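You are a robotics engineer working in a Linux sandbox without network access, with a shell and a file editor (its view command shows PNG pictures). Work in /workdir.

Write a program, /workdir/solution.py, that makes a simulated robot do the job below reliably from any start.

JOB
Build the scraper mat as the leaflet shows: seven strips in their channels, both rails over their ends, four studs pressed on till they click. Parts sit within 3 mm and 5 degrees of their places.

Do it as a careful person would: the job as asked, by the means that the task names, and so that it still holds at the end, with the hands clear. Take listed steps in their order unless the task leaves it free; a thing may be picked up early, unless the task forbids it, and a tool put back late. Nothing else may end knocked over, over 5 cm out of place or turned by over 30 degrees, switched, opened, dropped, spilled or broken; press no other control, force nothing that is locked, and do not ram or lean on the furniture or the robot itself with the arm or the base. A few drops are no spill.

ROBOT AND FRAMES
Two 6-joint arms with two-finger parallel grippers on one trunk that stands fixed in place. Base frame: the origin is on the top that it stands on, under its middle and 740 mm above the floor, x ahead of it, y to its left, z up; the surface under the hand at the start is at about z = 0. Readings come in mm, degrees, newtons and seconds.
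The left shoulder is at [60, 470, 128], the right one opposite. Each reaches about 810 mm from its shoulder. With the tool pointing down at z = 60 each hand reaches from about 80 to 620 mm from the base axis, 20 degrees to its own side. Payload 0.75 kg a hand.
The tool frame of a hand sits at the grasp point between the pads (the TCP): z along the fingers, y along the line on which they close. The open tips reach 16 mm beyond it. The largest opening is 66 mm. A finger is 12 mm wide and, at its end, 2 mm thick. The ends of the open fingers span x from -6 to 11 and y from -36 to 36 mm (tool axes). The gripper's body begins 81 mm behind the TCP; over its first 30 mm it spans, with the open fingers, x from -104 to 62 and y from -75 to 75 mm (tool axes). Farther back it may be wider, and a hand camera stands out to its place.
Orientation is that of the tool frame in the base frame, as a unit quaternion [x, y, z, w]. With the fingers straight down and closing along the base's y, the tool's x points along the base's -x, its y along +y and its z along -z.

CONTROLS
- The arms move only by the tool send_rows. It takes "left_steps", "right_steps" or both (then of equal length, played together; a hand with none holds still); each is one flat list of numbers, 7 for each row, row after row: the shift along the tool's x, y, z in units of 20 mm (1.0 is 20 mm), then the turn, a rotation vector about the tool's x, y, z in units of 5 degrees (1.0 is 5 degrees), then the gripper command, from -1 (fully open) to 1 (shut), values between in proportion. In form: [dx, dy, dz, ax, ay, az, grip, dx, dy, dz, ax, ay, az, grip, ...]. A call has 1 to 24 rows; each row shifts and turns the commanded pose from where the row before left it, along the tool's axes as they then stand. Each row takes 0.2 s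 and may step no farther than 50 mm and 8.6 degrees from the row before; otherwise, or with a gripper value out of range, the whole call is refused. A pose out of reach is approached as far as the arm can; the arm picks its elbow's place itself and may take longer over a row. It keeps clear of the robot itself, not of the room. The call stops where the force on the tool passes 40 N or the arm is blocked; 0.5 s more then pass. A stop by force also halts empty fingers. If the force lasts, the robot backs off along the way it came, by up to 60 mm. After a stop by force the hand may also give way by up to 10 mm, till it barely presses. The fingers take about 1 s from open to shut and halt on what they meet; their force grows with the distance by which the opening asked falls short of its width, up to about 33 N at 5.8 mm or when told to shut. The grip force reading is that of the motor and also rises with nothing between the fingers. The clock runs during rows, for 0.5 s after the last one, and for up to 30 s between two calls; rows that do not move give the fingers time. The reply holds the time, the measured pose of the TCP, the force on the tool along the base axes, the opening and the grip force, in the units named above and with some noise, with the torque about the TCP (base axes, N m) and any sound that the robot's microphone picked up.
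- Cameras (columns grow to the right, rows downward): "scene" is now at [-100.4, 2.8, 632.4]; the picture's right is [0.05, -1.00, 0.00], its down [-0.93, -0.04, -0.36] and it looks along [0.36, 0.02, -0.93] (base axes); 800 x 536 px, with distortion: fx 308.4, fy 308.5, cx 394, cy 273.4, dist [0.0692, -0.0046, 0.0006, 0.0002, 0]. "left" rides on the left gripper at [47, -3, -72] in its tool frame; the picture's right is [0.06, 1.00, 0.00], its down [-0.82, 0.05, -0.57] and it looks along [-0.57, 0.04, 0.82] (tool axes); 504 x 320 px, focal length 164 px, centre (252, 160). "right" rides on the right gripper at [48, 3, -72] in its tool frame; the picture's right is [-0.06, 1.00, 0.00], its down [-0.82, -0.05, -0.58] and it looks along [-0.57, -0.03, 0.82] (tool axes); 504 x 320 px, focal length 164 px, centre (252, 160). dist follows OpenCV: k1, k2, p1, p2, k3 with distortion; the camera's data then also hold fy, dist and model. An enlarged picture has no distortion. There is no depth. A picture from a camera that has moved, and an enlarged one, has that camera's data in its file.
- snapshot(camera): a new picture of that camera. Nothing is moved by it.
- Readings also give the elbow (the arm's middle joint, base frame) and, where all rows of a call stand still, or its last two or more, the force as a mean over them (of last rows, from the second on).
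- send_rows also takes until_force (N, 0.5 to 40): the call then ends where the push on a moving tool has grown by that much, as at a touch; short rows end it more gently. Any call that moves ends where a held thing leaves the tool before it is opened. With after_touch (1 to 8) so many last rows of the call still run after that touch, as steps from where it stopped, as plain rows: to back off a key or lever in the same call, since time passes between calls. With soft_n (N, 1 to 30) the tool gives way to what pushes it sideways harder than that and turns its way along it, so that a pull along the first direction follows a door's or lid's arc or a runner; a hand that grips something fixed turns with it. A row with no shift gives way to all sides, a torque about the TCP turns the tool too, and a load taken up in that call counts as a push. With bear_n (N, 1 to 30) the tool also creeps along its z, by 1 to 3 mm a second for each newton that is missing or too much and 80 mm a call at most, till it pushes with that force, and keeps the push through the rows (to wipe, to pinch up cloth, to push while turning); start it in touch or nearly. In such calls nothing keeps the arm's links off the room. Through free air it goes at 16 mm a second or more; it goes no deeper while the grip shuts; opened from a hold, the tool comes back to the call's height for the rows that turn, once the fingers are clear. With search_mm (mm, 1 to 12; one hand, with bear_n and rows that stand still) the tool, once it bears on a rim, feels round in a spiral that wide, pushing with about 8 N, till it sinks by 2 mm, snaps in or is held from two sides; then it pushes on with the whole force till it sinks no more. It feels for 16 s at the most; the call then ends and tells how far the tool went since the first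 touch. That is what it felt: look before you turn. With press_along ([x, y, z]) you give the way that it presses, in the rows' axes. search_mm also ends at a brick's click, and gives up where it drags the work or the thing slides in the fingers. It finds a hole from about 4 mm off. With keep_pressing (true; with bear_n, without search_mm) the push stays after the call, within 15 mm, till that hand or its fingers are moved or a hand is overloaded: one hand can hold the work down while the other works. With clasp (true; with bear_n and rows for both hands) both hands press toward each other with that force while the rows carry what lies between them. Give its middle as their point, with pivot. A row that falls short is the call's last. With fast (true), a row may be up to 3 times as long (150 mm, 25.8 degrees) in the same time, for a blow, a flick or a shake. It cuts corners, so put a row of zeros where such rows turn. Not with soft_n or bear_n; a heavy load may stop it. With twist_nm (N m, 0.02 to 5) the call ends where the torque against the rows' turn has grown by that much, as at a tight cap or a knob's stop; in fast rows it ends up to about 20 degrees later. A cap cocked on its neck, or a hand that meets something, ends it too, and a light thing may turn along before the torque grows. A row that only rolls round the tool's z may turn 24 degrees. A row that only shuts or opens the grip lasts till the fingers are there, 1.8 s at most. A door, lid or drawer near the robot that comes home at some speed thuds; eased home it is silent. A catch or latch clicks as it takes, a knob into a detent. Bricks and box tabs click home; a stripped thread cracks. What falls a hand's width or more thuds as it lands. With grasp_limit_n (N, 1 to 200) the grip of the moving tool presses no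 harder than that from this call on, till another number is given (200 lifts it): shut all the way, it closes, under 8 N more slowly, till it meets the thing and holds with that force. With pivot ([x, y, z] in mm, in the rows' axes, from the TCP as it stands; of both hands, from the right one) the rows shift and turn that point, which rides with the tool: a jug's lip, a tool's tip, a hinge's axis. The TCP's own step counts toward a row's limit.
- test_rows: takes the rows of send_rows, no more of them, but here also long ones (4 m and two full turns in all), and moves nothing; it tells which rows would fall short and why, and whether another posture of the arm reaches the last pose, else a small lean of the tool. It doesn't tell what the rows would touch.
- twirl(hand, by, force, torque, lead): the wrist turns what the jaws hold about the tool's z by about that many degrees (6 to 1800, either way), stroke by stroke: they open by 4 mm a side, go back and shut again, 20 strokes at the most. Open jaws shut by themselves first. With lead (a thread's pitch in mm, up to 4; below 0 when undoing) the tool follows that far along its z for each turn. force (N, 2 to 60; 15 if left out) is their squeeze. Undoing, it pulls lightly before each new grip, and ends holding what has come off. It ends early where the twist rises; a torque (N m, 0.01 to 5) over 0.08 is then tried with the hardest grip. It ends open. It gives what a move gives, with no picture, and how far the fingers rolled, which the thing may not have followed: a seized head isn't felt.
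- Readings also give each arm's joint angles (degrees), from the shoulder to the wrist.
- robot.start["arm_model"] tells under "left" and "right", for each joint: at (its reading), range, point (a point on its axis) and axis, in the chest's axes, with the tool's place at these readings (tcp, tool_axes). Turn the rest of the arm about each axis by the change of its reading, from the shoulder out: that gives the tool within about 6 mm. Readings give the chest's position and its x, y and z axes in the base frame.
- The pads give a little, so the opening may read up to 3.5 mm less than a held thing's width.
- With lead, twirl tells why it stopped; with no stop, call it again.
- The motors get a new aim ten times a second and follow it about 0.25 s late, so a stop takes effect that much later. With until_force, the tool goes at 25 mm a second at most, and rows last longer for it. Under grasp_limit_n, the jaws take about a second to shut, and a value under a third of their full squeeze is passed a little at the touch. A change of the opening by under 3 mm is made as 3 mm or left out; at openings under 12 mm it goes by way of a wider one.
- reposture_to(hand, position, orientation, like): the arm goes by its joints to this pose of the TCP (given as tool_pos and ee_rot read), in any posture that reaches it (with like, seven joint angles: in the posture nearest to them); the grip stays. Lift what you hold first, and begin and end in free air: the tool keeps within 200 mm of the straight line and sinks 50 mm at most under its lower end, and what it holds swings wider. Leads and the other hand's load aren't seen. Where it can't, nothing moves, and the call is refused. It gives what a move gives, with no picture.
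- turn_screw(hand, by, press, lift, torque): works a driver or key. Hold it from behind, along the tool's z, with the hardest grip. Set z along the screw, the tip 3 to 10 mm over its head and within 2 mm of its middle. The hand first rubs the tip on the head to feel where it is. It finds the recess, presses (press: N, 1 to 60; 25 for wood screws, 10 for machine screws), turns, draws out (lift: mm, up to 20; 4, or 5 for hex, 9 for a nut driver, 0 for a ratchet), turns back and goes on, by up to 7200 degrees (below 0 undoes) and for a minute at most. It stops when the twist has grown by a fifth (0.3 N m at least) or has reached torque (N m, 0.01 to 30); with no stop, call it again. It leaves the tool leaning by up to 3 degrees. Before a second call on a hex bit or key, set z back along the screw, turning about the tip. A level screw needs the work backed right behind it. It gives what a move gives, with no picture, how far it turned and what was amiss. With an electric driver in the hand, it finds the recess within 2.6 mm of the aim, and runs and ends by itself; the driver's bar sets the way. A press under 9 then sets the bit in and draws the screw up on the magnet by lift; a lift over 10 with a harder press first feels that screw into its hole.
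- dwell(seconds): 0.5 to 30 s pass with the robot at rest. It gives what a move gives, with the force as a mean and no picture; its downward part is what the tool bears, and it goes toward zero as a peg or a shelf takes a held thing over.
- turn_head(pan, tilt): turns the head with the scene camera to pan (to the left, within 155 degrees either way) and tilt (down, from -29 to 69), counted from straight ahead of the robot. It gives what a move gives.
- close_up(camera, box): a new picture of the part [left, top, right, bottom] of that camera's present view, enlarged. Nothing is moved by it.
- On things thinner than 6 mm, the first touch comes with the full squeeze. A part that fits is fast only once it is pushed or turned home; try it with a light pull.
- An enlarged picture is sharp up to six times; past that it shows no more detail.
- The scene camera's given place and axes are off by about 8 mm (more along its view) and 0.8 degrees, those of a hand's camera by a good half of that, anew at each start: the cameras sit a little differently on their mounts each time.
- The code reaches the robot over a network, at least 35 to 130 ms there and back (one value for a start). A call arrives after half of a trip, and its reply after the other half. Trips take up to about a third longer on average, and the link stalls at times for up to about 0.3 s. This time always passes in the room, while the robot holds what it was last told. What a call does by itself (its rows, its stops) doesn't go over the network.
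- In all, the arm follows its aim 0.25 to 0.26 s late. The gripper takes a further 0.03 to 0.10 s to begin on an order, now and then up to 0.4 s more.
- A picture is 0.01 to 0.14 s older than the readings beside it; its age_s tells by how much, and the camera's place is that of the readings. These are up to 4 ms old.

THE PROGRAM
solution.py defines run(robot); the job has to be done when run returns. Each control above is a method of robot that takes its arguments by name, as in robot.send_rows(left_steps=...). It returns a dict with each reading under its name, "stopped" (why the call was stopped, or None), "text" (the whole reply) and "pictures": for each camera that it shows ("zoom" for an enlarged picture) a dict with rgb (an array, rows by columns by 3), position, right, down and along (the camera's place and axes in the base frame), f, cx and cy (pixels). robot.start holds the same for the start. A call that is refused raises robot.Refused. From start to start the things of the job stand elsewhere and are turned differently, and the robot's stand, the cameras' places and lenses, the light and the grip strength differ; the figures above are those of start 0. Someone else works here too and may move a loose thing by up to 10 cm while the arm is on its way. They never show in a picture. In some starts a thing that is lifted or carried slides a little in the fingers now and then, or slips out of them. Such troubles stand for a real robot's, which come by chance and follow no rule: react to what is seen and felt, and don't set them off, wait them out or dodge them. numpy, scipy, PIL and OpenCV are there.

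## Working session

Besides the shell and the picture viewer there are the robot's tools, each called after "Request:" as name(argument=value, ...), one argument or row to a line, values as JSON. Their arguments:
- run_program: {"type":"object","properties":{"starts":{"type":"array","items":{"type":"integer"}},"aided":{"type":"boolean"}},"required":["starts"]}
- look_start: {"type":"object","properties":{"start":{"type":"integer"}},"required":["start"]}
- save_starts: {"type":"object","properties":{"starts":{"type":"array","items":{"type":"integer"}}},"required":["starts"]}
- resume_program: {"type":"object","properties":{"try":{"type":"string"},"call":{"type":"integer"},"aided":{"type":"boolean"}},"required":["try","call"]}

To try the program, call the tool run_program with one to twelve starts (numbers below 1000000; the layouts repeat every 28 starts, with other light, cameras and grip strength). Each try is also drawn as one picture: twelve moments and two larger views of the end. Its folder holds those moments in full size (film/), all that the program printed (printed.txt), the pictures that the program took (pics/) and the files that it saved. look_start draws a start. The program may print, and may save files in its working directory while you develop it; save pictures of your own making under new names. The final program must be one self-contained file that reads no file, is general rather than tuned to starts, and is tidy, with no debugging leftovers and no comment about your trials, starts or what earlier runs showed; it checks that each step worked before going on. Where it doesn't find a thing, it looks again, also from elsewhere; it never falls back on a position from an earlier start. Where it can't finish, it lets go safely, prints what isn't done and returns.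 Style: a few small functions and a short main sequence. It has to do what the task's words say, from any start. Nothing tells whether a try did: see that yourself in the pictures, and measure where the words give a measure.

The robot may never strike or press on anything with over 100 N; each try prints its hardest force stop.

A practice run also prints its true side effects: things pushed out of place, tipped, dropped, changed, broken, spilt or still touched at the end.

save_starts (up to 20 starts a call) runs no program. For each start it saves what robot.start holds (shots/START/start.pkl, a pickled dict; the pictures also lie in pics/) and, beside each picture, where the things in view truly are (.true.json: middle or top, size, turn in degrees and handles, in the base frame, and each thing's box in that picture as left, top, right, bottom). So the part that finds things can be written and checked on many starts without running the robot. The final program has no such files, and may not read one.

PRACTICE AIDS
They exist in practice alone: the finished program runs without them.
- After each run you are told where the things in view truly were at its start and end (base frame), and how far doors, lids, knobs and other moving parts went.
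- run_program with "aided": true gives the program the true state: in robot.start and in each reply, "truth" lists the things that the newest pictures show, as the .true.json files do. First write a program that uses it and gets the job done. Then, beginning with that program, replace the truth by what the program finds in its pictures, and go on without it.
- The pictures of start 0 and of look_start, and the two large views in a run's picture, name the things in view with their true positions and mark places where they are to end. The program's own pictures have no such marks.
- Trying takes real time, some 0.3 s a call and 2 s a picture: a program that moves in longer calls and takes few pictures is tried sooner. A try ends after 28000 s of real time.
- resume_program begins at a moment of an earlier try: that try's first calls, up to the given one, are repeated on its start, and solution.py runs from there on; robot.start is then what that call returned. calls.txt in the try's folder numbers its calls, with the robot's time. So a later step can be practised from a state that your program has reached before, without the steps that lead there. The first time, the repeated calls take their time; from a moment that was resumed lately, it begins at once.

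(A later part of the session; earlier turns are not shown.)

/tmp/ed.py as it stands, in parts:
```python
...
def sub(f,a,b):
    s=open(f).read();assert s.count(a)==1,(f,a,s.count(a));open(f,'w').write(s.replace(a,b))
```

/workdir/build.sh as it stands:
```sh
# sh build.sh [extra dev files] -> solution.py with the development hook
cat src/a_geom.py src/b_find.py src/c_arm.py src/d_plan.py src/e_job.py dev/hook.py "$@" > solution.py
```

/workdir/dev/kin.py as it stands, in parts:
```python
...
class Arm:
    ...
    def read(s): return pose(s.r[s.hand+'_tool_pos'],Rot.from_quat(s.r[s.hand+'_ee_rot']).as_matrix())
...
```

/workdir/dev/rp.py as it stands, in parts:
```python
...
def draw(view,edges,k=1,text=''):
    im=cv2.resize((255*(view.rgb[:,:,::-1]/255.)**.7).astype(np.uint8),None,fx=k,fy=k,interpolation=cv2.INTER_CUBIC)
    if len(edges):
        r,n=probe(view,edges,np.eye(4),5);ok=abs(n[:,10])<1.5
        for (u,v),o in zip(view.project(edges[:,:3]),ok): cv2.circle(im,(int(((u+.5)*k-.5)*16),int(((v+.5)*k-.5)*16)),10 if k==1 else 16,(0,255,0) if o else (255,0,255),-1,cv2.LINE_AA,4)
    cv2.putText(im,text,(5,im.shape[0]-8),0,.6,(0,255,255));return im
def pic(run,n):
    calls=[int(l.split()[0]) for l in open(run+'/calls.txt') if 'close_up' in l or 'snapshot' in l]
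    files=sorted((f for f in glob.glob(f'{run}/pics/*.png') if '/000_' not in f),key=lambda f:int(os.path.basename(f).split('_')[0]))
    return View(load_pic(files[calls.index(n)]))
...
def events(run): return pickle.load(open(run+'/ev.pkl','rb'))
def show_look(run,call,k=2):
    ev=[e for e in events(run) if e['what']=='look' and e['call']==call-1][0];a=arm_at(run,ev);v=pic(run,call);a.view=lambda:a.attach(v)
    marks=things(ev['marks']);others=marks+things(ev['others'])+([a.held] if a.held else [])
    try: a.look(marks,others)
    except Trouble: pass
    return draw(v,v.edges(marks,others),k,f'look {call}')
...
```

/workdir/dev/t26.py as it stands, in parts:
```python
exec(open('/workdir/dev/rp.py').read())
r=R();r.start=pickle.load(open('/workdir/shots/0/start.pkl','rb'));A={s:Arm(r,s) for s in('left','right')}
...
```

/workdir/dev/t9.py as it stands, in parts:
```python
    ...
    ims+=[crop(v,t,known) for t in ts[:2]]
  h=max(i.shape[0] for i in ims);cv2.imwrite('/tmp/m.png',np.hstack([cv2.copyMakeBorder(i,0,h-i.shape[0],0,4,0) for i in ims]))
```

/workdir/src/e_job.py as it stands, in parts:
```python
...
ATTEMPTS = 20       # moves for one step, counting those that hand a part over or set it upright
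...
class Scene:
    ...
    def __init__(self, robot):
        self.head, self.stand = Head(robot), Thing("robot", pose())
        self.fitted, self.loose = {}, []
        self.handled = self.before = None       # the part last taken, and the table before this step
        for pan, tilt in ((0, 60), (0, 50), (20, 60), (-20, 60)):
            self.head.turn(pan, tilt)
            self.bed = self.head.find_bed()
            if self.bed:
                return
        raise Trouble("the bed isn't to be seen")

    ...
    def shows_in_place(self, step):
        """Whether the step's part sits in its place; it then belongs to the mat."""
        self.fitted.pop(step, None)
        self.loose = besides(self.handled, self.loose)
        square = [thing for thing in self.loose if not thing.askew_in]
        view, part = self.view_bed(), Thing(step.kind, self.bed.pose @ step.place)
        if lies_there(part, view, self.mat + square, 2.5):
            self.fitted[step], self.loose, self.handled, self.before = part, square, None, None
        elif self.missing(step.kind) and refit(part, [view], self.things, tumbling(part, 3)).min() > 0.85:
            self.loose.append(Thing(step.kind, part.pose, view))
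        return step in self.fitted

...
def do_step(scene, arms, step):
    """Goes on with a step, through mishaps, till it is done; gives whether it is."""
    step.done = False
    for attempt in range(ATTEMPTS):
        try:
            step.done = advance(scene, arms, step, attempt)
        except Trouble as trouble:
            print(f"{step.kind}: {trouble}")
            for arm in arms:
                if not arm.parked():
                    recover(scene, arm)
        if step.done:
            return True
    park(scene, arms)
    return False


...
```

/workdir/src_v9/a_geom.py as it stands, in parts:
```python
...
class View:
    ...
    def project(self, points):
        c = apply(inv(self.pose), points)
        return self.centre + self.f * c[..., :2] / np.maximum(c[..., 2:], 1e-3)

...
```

```bash
cd /workdir && awk -F'[][]' '$2>=535 && $2<=611' runs/029_start410/log.txt | grep -E "PICK|SIGHT ->|THREAD|TROUBLE|RECOVER|PUT_DOWN|recognise|  r 3 at|learn r 100" | cut -c1-168 | awk '!/learn/ || /match 0\.[0-8]/ && !/0.00 0.00 0 /' | head -50
```

```text
[540]   r 3 at [457.  -37.3  30. ] off [1.2 0.  0.2] [-0.1 -0.1 -0.1] dq [-0.04  0.16 -0.27 -0.17  0.12  0.03] F [-8.  -9.5  1.5] gap 18.5 33.4 t 634.9
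[541]   r 3 at [459.2 -37.4  27.9] off [ 3.4 -0.1  4. ] [ 0.1 -0.6 -0. ] dq [-0.13 -0.16 -0.31 -0.48  0.01  0.06] F [3.3 4.5 6.3] gap 18.5 33.1 t 636.1
[545] SIGHT -> [ 105.8 -137.4   37.1   -0.1    0.2  120.2] grip [  2.9   0.1  -5.3  12.2 -21.2 -59.1]
[552] SIGHT -> [ 109.  -136.    30.    -0.1   -0.2  120.2] grip [  2.9   0.1  -5.   12.2 -21.2 -59.1]
[559]   r 3 at [459.1 -36.9  27.7] off [2.2 0.3 4.1] [ 0.1 -0.9  0. ] dq [ 0.07 -0.32  0.05 -0.86 -0.22  0.42] F [3.8 4.5 6.7] gap 18.5 33.2 t 649.1
[563] SIGHT -> [ 107.2 -138.4   36.8   -0.     0.4  120.3] grip [  2.8   0.2  -5.   12.2 -21.2 -59.1]
[570] SIGHT -> [ 108.8 -137.6   31.4   -0.2   -0.1  120.1] grip [  2.8   0.2  -4.7  12.2 -21.2 -59.1]
[576]   r 3 at [454.1 -37.7  30.6] off [-0.9 -1.1  1.4] [-0.4  0.1  0.2] dq [ 0.05 -0.17 -0.01  0.01  0.5  -0.34] F [-3.5 -4.8  5.2] gap 18.5 33.2 t 660.7
[577]   r 3 at [456.1 -36.   30.6] off [1.1 0.6 7.4] [ 0.1 -0.4  0.1] dq [ 0.05 -0.48 -0.44 -0.2   0.59 -0.22] F [-0.6 -1.1  9.1] gap 18.5 33.4 t 661.9
[581] SIGHT -> [ 107.1 -137.2   36.9    0.3    0.   119.6] grip [  2.6   0.2  -4.6  12.2 -21.3 -59.1]
[588] SIGHT -> [ 106.6 -137.3   32.4    0.1   -0.3  120. ] grip [  2.6   0.2  -4.5  12.3 -21.4 -59.1]
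[595]   r 3 at [456.9 -38.6  29.9] off [ 1.9 -0.2  7. ] [ 0.  -0.8  0.5] dq [ 0.01 -0.7   0.16 -0.64 -0.07 -0.31] F [ 1.6  2.4 12. ] gap 18.5 33.2 t 675.1
[595] TROUBLE in thread_on it doesn't go over the pins
[595] TROUBLE in bring it doesn't go over the pins
[595] RECOVER
[597] PUT_DOWN [  85.3 -307.4    0.     0.1    0.2   -0. ]
[603]   r 3 at [  86.4 -306.6    5.2] off [1.1 1.3 1.7] [0.5 0.  0.1] dq [-0.22 -0.41 -0.16 -0.03  0.17 -0.36] F [ 0.3  1.7 15.1] gap 18.5 32.7 t 687.6
[609]   recognise stud [  88. -304.    0.] -> 3.4 1.00 stud [  87.1 -304.5    6.     0.     0.    -0.1] q0 
[610]   recognise stud [  86.5 -306.     0.1] -> 0.0 0.00
[611]   recognise stud [412. -68.   0.] -> 2.8 1.00 stud [411.5 -66.8   9.6  -0.    0.   73.7] q1 
[611] PICK right stud [411.5 -66.8   9.6  -0.    0.   73.7] q1  cost 6.5 hold [  0.   -0.    0.7   0.  -34.    0. ] goal [ 371.8 -161.     5.4  -26.1    7.   148. ]
```

```bash
cd /workdir && awk -F'[][]' '$2>=400 && $2<=541' runs/029_start410/log.txt | grep -E "PICK|THREAD_ON ->|TROUBLE|RECOVER|PUT_DOWN|recognise|DO_STEP|PRESS|heard|SEATED|PUSH" | cut -c1-160 | head -70; awk -F'[][]' '$2>=604 && $2<=611' runs/029_start410/log.txt | grep -vE "^\[[0-9]+\]   r " | cut -c1-150
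```

```text
[400] PICK left stud [178.5 -56.1   6.    0.    0.    0.5] q0  cost 0.8 hold [  0.    0.   -0.4  -6.3 -10.9 -59.8] goal [238.8 237.8  21.    0.    0.    0.3]
[408] PICK -> [ 0.4 -0.6  2.3 -0.2 -0.1 -0. ]
[425] THREAD_ON -> [-106.7  137.1   18.7   -0.2    0.     0.1]
[429] SEATED stud True
[429] PRESS
[436] PUSH 10 [ 3.3 -2.9 20.4] [239.3 236.6  30.7] 
[437] PUSH 13 [ 4.9 -5.6 20.7] [238.8 236.9  30.8] 
[438] PUSH 16 [ 8.1 -8.2 24.5] [238.4 237.   30.4] 
[439] TEXT heard: snap
[439] PUSH 19 [ 6.3 -6.5 26.4] [238.4 237.4  29.6] CLICK
[440] PUSH 0 [ 0.  -1.3 -6.6] [238.2 236.2  30.9] CLICK
[442] PRESS -> True
[443] DO_STEP -> ok
[443] DO_STEP stud [ 108. -138.]
[445] PICK right stud [ 442.6 -251.9    6.    -0.    -0.     2.7] q0  cost 2.5 hold [  0.    0.   -0.4   3.1 -11.7  29.9] goal [456.  -37.3  21.    0.   -0.   3
[452] PICK -> [-0.  -0.   1.4 -0.1  0.2  0. ]
[468] THREAD_ON -> [ 108.5 -138.8   22.4   -0.2    0.    29.9]
[472] SEATED stud True
[472] PRESS
[481] PUSH 10 [-3.1 -1.8 11.8] [459.4 -29.4  35.2] 
[482] PUSH 13 [ 9.5 10.1 18.4] [459.3 -29.9  35. ] 
[483] PUSH 16 [ 8.4  7.8 20.8] [459.6 -29.7  35.7] 
[484] PUSH 19 [ 3.   4.1 20.9] [459.4 -31.   35.1] 
[485] PUSH 22 [ 2.3  2.  21.4] [459.1 -31.2  34.9] 
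[486] PUSH 25 [ 1.6  2.1 24.1] [458.5 -31.1  34.8] 
[487] PUSH 28 [ 4.9  5.7 28.8] [458.5 -31.1  34.8] 
[488] PUSH 31 [-5.8 -6.4 -2. ] [458.9 -31.8  35.6] 
[488] TROUBLE in press stopped in row 3 (right hand): the force on the tool passed its limit at 40 N (the readings are from after the stop); the commanded pose 
[488] RECOVER
[493] PICK right stud [  85.8 -307.7    6.     0.     0.    -0.1] q0  cost 3.9 hold [  0.    0.    0.2 -12.6  21.8  59.1] goal [455.8 -37.5  21.    0.   -0.  12
[501] PICK -> [ 0.2  0.4  0.  -0.2  0.1  0. ]
[607]   refit bed match 1.00 0.99 moved [ 0.    0.04 -0.   -0.   -0.    0.01] at [347.1 100.1  -0.    0.   -0.    0.2]
[607]   refit stud match 0.00 0.00 moved [-0.  0.  0. -0. -0. -0.] at [455.4 -37.7  21.    0.   -0.    0.2]
[607]   refit stud match 0.00 0.00 moved [ 0. -0.  0. -0. -0. -0.] at [455.4 -37.7  21.    0.   -0.    0.2]
[607] SEATED stud False
[607] BRING stud 3
[608]   refit leaflet match 1.00 1.00 moved [ 0.34 -0.08  0.    0.    0.   -0.03] at [527.4  80.6   0.   -0.    0.    0.5]
[609]   recognise stud [  88. -304.    0.] -> 3.4 1.00 stud [  87.1 -304.5    6.     0.     0.    -0.1] q0 
[610]   recognise stud [  86.5 -306.     0.1] -> 0.0 0.00
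[611]   recognise stud [412. -68.   0.] -> 2.8 1.00 stud [411.5 -66.8   9.6  -0.    0.   73.7] q1 
[611] PICK right stud [411.5 -66.8   9.6  -0.    0.   73.7] q1  cost 6.5 hold [  0.   -0.    0.7   0.  -34.    0. ] goal [ 371.8 -161.     5.4  -26.1 
```

```bash
cd /workdir && awk -F'[][]' '$2>=471 && $2<=493' runs/029_start410/log.txt | grep -E "refit stud|empty|  r [0-9]+ at" | cut -c1-150 | grep -v "^\[48[2-7]" | head -24; cat > /tmp/v1.py <<'E'
exec(open('/workdir/dev/rp.py').read())
run='runs/029_start410'
calls=[int(l.split()[0]) for l in open(run+'/calls.txt') if 'close_up' in l]
print([c for c in calls if 465<c<550])
def crop(c,r=45,k=4):
    ev=[e for e in events(run) if e['what']=='refit' and e['kind']=='bed' and e['call']==c][0]
    v=pic(run,c);v.pose=ev['views'][0][1];u=v.project(np.array([[455,-38,25.]]))[0].astype(int)
    im=draw(v,np.zeros((0,7)),1);im=cv2.copyMakeBorder(im,r,r,r,r,0)[u[1]:u[1]+2*r,u[0]:u[0]+2*r]
    im=cv2.resize(im,None,fx=k,fy=k,interpolation=cv2.INTER_CUBIC);cv2.putText(im,str(c),(5,20),0,.6,(0,255,255));return im
cs=sorted({e['call'] for e in events(run) if e['what']=='refit' and e['kind']=='bed' and 465<e['call']<500})+[607]
print(cs);cv2.imwrite('/tmp/m.png',np.hstack([crop(c) for c in cs]))
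E
python3 /tmp/v1.py
```

```text
[471]   r 23 at [ 302.2 -467.3  282. ] off [2.2 2.6 2. ] [ 0.1 -0.1  0.5] dq [ 0.59  0.42 -0.74  0.06  0.22  0.09] F [ 0.9  1.1 -7.4] gap 28.8 0.1 t 5
[472]   refit stud match 0.69 0.53 moved [ 0.   -2.43  0.   -0.    0.   -0.  ] at [456.  -39.7  21.    0.    0.    0.3]
[473]   r 24 at [461.3 -35.3  73.8] off [ 1.7 -4.4 -0.2] [-0.2  0.2 -0.4] dq [-0.42 -0.26  0.42  0.03  0.1  -0.01] F [-10.  -12.5  -1.2] gap 0.0 25.9 
[475]   r 3 at [461.6 -29.9  48. ] off [ 2.  1. -0.] [-0.1  0.1  0.1] dq [-0.08  0.54 -1.01 -0.02  0.64 -0.11] F [2.4 1.4 5.2] gap 0.0 25.8 t 567.4
[477]   r 1 at [458.4 -30.6  38.9] off [-1.2  0.3 -1.1] [ 0.2  0.2 -0.1] dq [ 0.01 -0.03  0.31  0.36 -0.25 -0.02] F [3.1 2.8 3.5] gap 0.0 25.9 t 568.3
[478]   r 1 at [459.9 -31.6  38.8] off [ 0.2 -0.7 -1.2] [-0.2 -0.3  0.2] dq [ 0.01 -0.03  0.31 -0.24 -0.35 -0.22] F [-10.6 -10.7  -0.8] gap 0.0 25.4 t
[479]   r 1 at [460.3 -31.4  40.3] off [ 0.7 -0.5  0.3] [-0.1 -0.2 -0.2] dq [ 0.01 -0.03  0.01 -0.34 -0.05  0.38] F [-11.5 -11.8  -1.3] gap 0.0 25.9 t
[480]   r 6 at [460.6 -29.1  35.3] off [1.  1.9 6.3] [ 0.7 -0.4 -0. ] dq [ 0.01 -0.51 -0.12  0.18 -0.16 -0.04] F [-2.4 -1.1  5.1] gap 0.0 25.8 t 571.8
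[481]   r 6 at [459.4 -29.4  35.2] off [ 4.8  6.  19.3] [ 2.1 -1.4  0.2] dq [-0.1  -1.37 -0.73  0.69 -0.33 -0.6 ] F [-3.1 -1.8 11.8] gap 0.0 25.6 t 57
[488]   r 3 at [458.9 -31.8  35.6] off [0. 0. 0.] [ 0. -0. -0.] dq [0. 0. 0. 0. 0. 0.] F [-5.8 -6.4 -2. ] gap 0.0 0.1 t 582.4
[489]   r 5 at [460.7 -30.3 100.5] off [ 1.8  1.5 15.5] [ 1.  -1.2  0.2] dq [-0.01 -1.23 -0.48 -0.08  0.17 -0.17] F [-0.6 -1.3 -7.8] gap 0.0 0.1 t 584
[491]   r 23 at [ 301.1 -468.9  278.7] off [ 1.1  1.  -1.3] [-0.   0.1  0.2] dq [ 0.26  0.19  0.1  -0.01 -0.23  0.03] F [ 0.4  0.2 -7.4] gap 0.0 0.0 t
[492]   refit stud match 0.48 0.17 moved [-0.63 -1.89 -0.   -0.   -0.    0.  ] at [455.2 -39.4  21.    0.    0.    0.2]
[492]   refit stud match 0.71 0.57 moved [-1.06 -3.69 -0.31 -1.06  1.49 -0.17] at [454.8 -41.2  20.7  -1.1   1.5   0. ]
[492] empty stud False
[493]   refit stud match 1.00 1.00 moved [-0.36 -0.06 -0.   -0.   -0.    0.  ] at [  85.5 -307.7    0.     0.     0.    -0.1]
[472, 474, 476, 492, 493, 495, 497, 504, 505, 508, 509, 515, 516, 526, 527, 533, 534, 544, 545]
[472, 492, 607]
```

View /tmp/m.png

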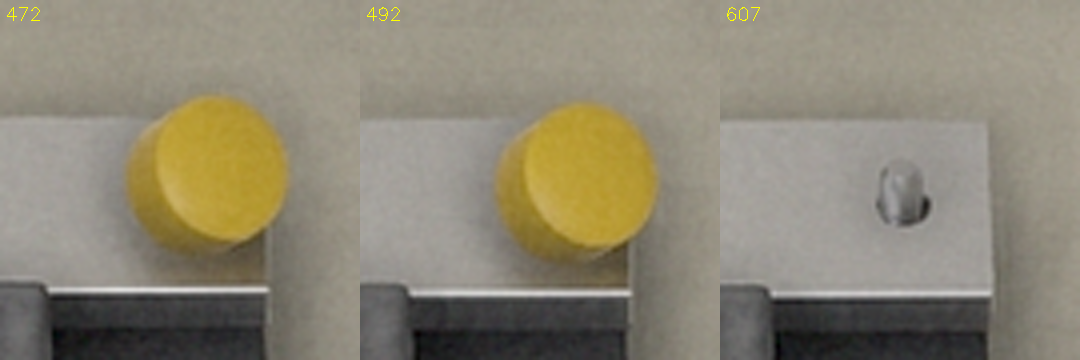

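```bash
cd /workdir && python3 - <<'E'
import glob,re,numpy as np
rows=[]
for f in sorted(glob.glob('runs/02[0-9]_start*/log.txt')):
    L=open(f).read().split('\n')
    for i,l in enumerate(L):
        if 'SEATED stud True' in l:
            a=L[i-1].split();m=float(a[4]),float(a[5]);mv=[float(x) for x in re.findall(r'-?\d+\.?\d*',L[i-1].split('moved')[1].split('at')[0])][:2]
            nxt=[x for x in L[i:i+80] if 'PRESS ->' in x or 'TROUBLE in press' in x][0]
            j=L.index(nxt,i);P=[x for x in L[i:j] if 'PUSH' in x]
            z=float(P[0].split(']')[2].split()[-1]) if P else 0
            rows.append((min(m),m,mv,f[5:17],l.split()[0],'click' if any('snap' in x for x in L[i:j]) else 'NO',len(P),z,'STOP'*('TROUBLE' in nxt)))
print(len(rows))
for r in sorted(rows)[:14]: print(*r[1:])
print('no click:')
for r in rows:
    if r[5]=='NO': print(*r[1:])
print(np.percentile([r[0] for r in rows],[5,10,25,50]),np.percentile([r[7] for r in rows],[5,50,95,99]))
E
```

```text
437
(0.69, 0.53) [0.0, -2.43] 029_start410 [472] NO 8 35.2 STOP
(0.69, 0.53) [0.41, -1.99] 024_start290 [586] click 8 29.1 
(0.71, 0.57) [0.05, -1.8] 023_start260 [540] click 13 29.3 
(0.76, 0.57) [0.15, -2.15] 028_start369 [511] NO 6 31.4 STOP
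(0.71, 0.61) [0.16, -1.4] 025_start324 [612] click 4 34.4 STOP
(0.73, 0.65) [-0.62, -0.48] 023_start264 [517] click 6 30.5 
(0.74, 0.65) [-0.04, -0.91] 022_start235 [518] click 5 29.6 
(0.83, 0.71) [-0.82, 1.69] 020_start175 [493] NO 8 28.5 STOP
(0.81, 0.85) [-0.82, -0.73] 025_start312 [537] click 7 28.8 
(0.98, 0.96) [0.41, -0.08] 021_start196 [467] click 5 31.0 
(0.99, 0.96) [0.01, -0.05] 021_start197 [480] click 7 32.1 
(0.99, 0.96) [0.3, 0.06] 026_start362 [450] click 5 31.9 
(0.99, 0.96) [0.35, 0.13] 028_start389 [466] click 5 32.9 
(0.99, 0.96) [0.47, 0.23] 022_start249 [438] click 5 31.9 
no click:
(1.0, 1.0) [0.36, -0.09] 020_start170 [546] NO 9 29.4 STOP
(1.0, 1.0) [0.24, 0.13] 020_start170 [570] NO 7 28.9 STOP
(1.0, 1.0) [0.07, 0.05] 020_start170 [589] NO 7 28.8 STOP
(1.0, 1.0) [0.81, -0.3] 020_start171 [556] NO 7 27.7 STOP
(1.0, 1.0) [1.0, -0.02] 020_start171 [576] NO 8 27.2 STOP
(0.83, 0.71) [-0.82, 1.69] 020_start175 [493] NO 8 28.5 STOP
(1.0, 1.0) [0.79, 0.12] 020_start176 [560] NO 6 29.6 STOP
(1.0, 1.0) [0.37, -0.15] 020_start181 [620] NO 8 32.1 STOP
(1.0, 1.0) [0.72, 0.41] 020_start181 [643] NO 8 29.3 STOP
(1.0, 1.0) [0.32, 0.01] 021_start192 [495] NO 7 29.1 STOP
(1.0, 1.0) [0.46, 0.2] 021_start209 [551] NO 7 27.7 STOP
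(1.0, 1.0) [0.5, 0.05] 024_start283 [479] NO 7 29.9 STOP
(1.0, 1.0) [0.62, 0.36] 025_start319 [594] NO 7 29.6 STOP
(0.76, 0.57) [0.15, -2.15] 028_start369 [511] NO 6 31.4 STOP
(1.0, 1.0) [0.33, -0.14] 028_start373 [608] NO 7 29.4 STOP
(1.0, 1.0) [0.39, 0.16] 029_start395 [510] NO 6 28.0 STOP
(0.69, 0.53) [0.0, -2.43] 029_start410 [472] NO 8 35.2 STOP
[1. 1. 1. 1.] [28.2   31.1   33.12  34.464]
```

```bash
cd /workdir && cat > /tmp/e1.py <<'E'
exec(open('/tmp/ed.py').read())
f='src/e_job.py'
sub(f,'''            self.fitted[step], self.loose, self.handled, self.before = part, square, None, None
''','''            self.fitted[step], self.loose = part, square
''')
sub(f,'''    step.done = False
    for attempt in range(ATTEMPTS):''','''    step.done, scene.handled, scene.before = False, None, None
    for attempt in range(ATTEMPTS):''')
sub(f,'''# the part last taken, and the table before this step''','''# the part last taken in this step, and the table before it''')
E
python3 /tmp/e1.py; for x in "029_start398 266" "029_start400 297"; do set -- $x; awk -F'[][]' -v c=$2 '$2>=c-6 && $2<=c' runs/$1/log.txt | grep -v "refit\|TROUBLE" | cut -c1-170; done
cat > /tmp/v1.py <<'E'
exec(open('/workdir/dev/rp.py').read())
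ims=[show_look('runs/'+r,c,1) for r,c in(('029_start398',266),('029_start400',297),('026_start350',147),('026_start317',588))]
cv2.imwrite('/tmp/m.png',np.vstack([np.hstack(ims[:2]),np.hstack(ims[2:])]))
E
python3 /tmp/v1.py
```

```text
[260] SEATED grey True
[260] DO_STEP -> ok
[260] DO_STEP grey [   0. -108.]
[261] empty grey False
[261] BRING grey 0
[262] PICK right grey [ 498.1 -270.5   11.    -0.     0.     9.4] q0  cost 1.4 hold [  0.    0.    1.6   0.  -12.    0. ] goal [338.   -4.6   5.    0.   -0.   -0. ]
[263]   r 16 at [ 498.8 -274.5   75.6] off [ 0.7 -4.   1. ] [-0.1  0.2 -0.3] dq [-0.47 -0.13 -0.03  0.05  0.34 -0.21] F [-11.5  -6.3  -1.6] gap 42.9 0.2 t 327.8
[264]   learn r 200 match 0.19 0.87 154 shift [-2.9  0.4  2. ] [-0.09  0.08 -0.01] 
[264]   learn r 1 match 0.20 0.86 157 shift [-2.4 -0.3 -0.6] [-0.09  0.23 -0.07] 
[264]   recognise grey [ 498.1 -270.8    9.4] -> 5.6 0.97 grey [ 528.4 -265.8   11.    -0.     0.     9.4] q0 
[265]   r 3 at [ 526.7 -265.7   29.4] off [-0.1  0.4 -0. ] [-0.1 -0.1 -0.3] dq [ 0.13  0.02 -0.02 -0.25  0.01  0.51] F [-14.7  -5.9   0.7] gap 42.9 0.1 t 329.7
[266]   learn r 200 match 0.00 0.00 137 shift [0. 0. 0.] [ 0. -0.  0.] 
[266] RECOVER
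[291] empty rail False
[291] BRING rail 0
[292] PICK left rail [495.8 613.5   4.   -0.   -0.   -1.2] q0  cost 3.3 hold [ 0.   0.  -0.5  0.   0.   0. ] goal [449.2 123.7  12.    0.    0.  -89.6]
[293]   l 15 at [493.6 614.9  65.3] off [-2.2  1.4 -0.2] [-0.   0.4  0.3] dq [-0.2  -0.06  0.14 -0.1   0.29  0.12] F [-14.9  -4.1  -0.9] gap 53.0 0.1 t 364.2
[294]   learn l 200 match 1.00 1.00 137 shift [ 1.3 14.8  2.2] [ 1.13 -0.98  0.89] 
[294]   learn l 1 match 1.00 1.00 135 shift [ 0.6  0.  -0.3] [-0.   -0.02  0.03] 
[295]   l 3 at [497.5 614.7  21.5] off [2.  1.2 1. ] [ 0.1 -0.5  0.1] dq [-0.11 -0.04 -0.16  0.07 -0.32 -0.03] F [0.5 0.5 4.6] gap 53.0 0.0 t 365.6
[296]   l 1 at [495.9 613.4  20.3] off [ 0.3 -0.  -0.2] [-0.1 -0.  -0.1] dq [-0.01  0.06 -0.06  0.07 -0.02 -0.13] F [-0.5  1.1  3.1] gap 53.0 0.0 t 366.4
[297]   learn l 200 match 0.00 0.00 132 shift [0. 0. 0.] [-0. -0. -0.] 
[297] RECOVER
```

View /tmp/m.png

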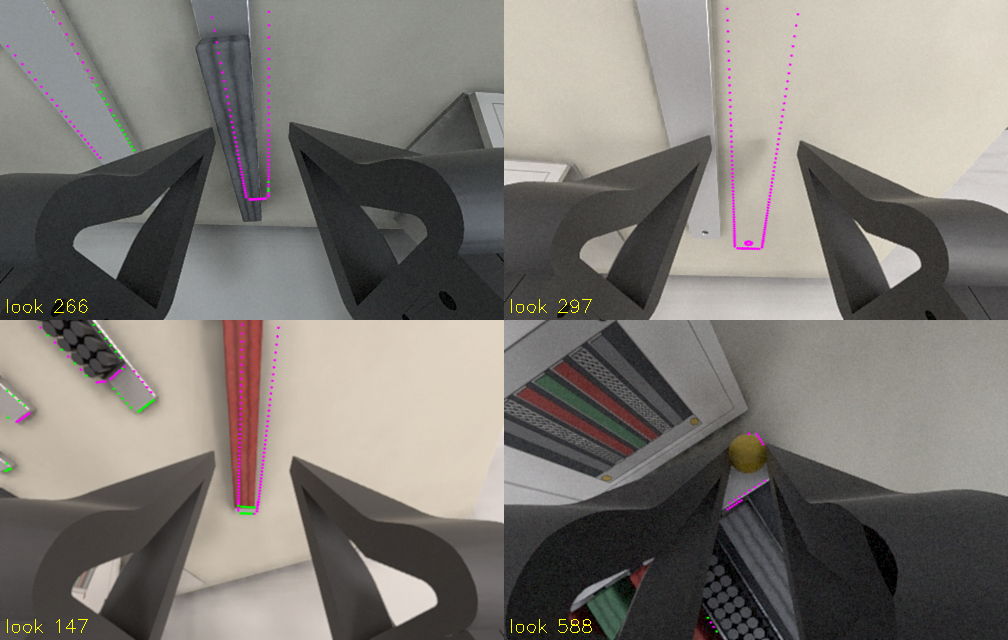

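```bash
cd /workdir && sh build.sh && awk 'length>120' src/*.py | wc -l && python3 -c "import ast;ast.parse(open('solution.py').read())" && cp -r src src_v10
```

```text
0
```

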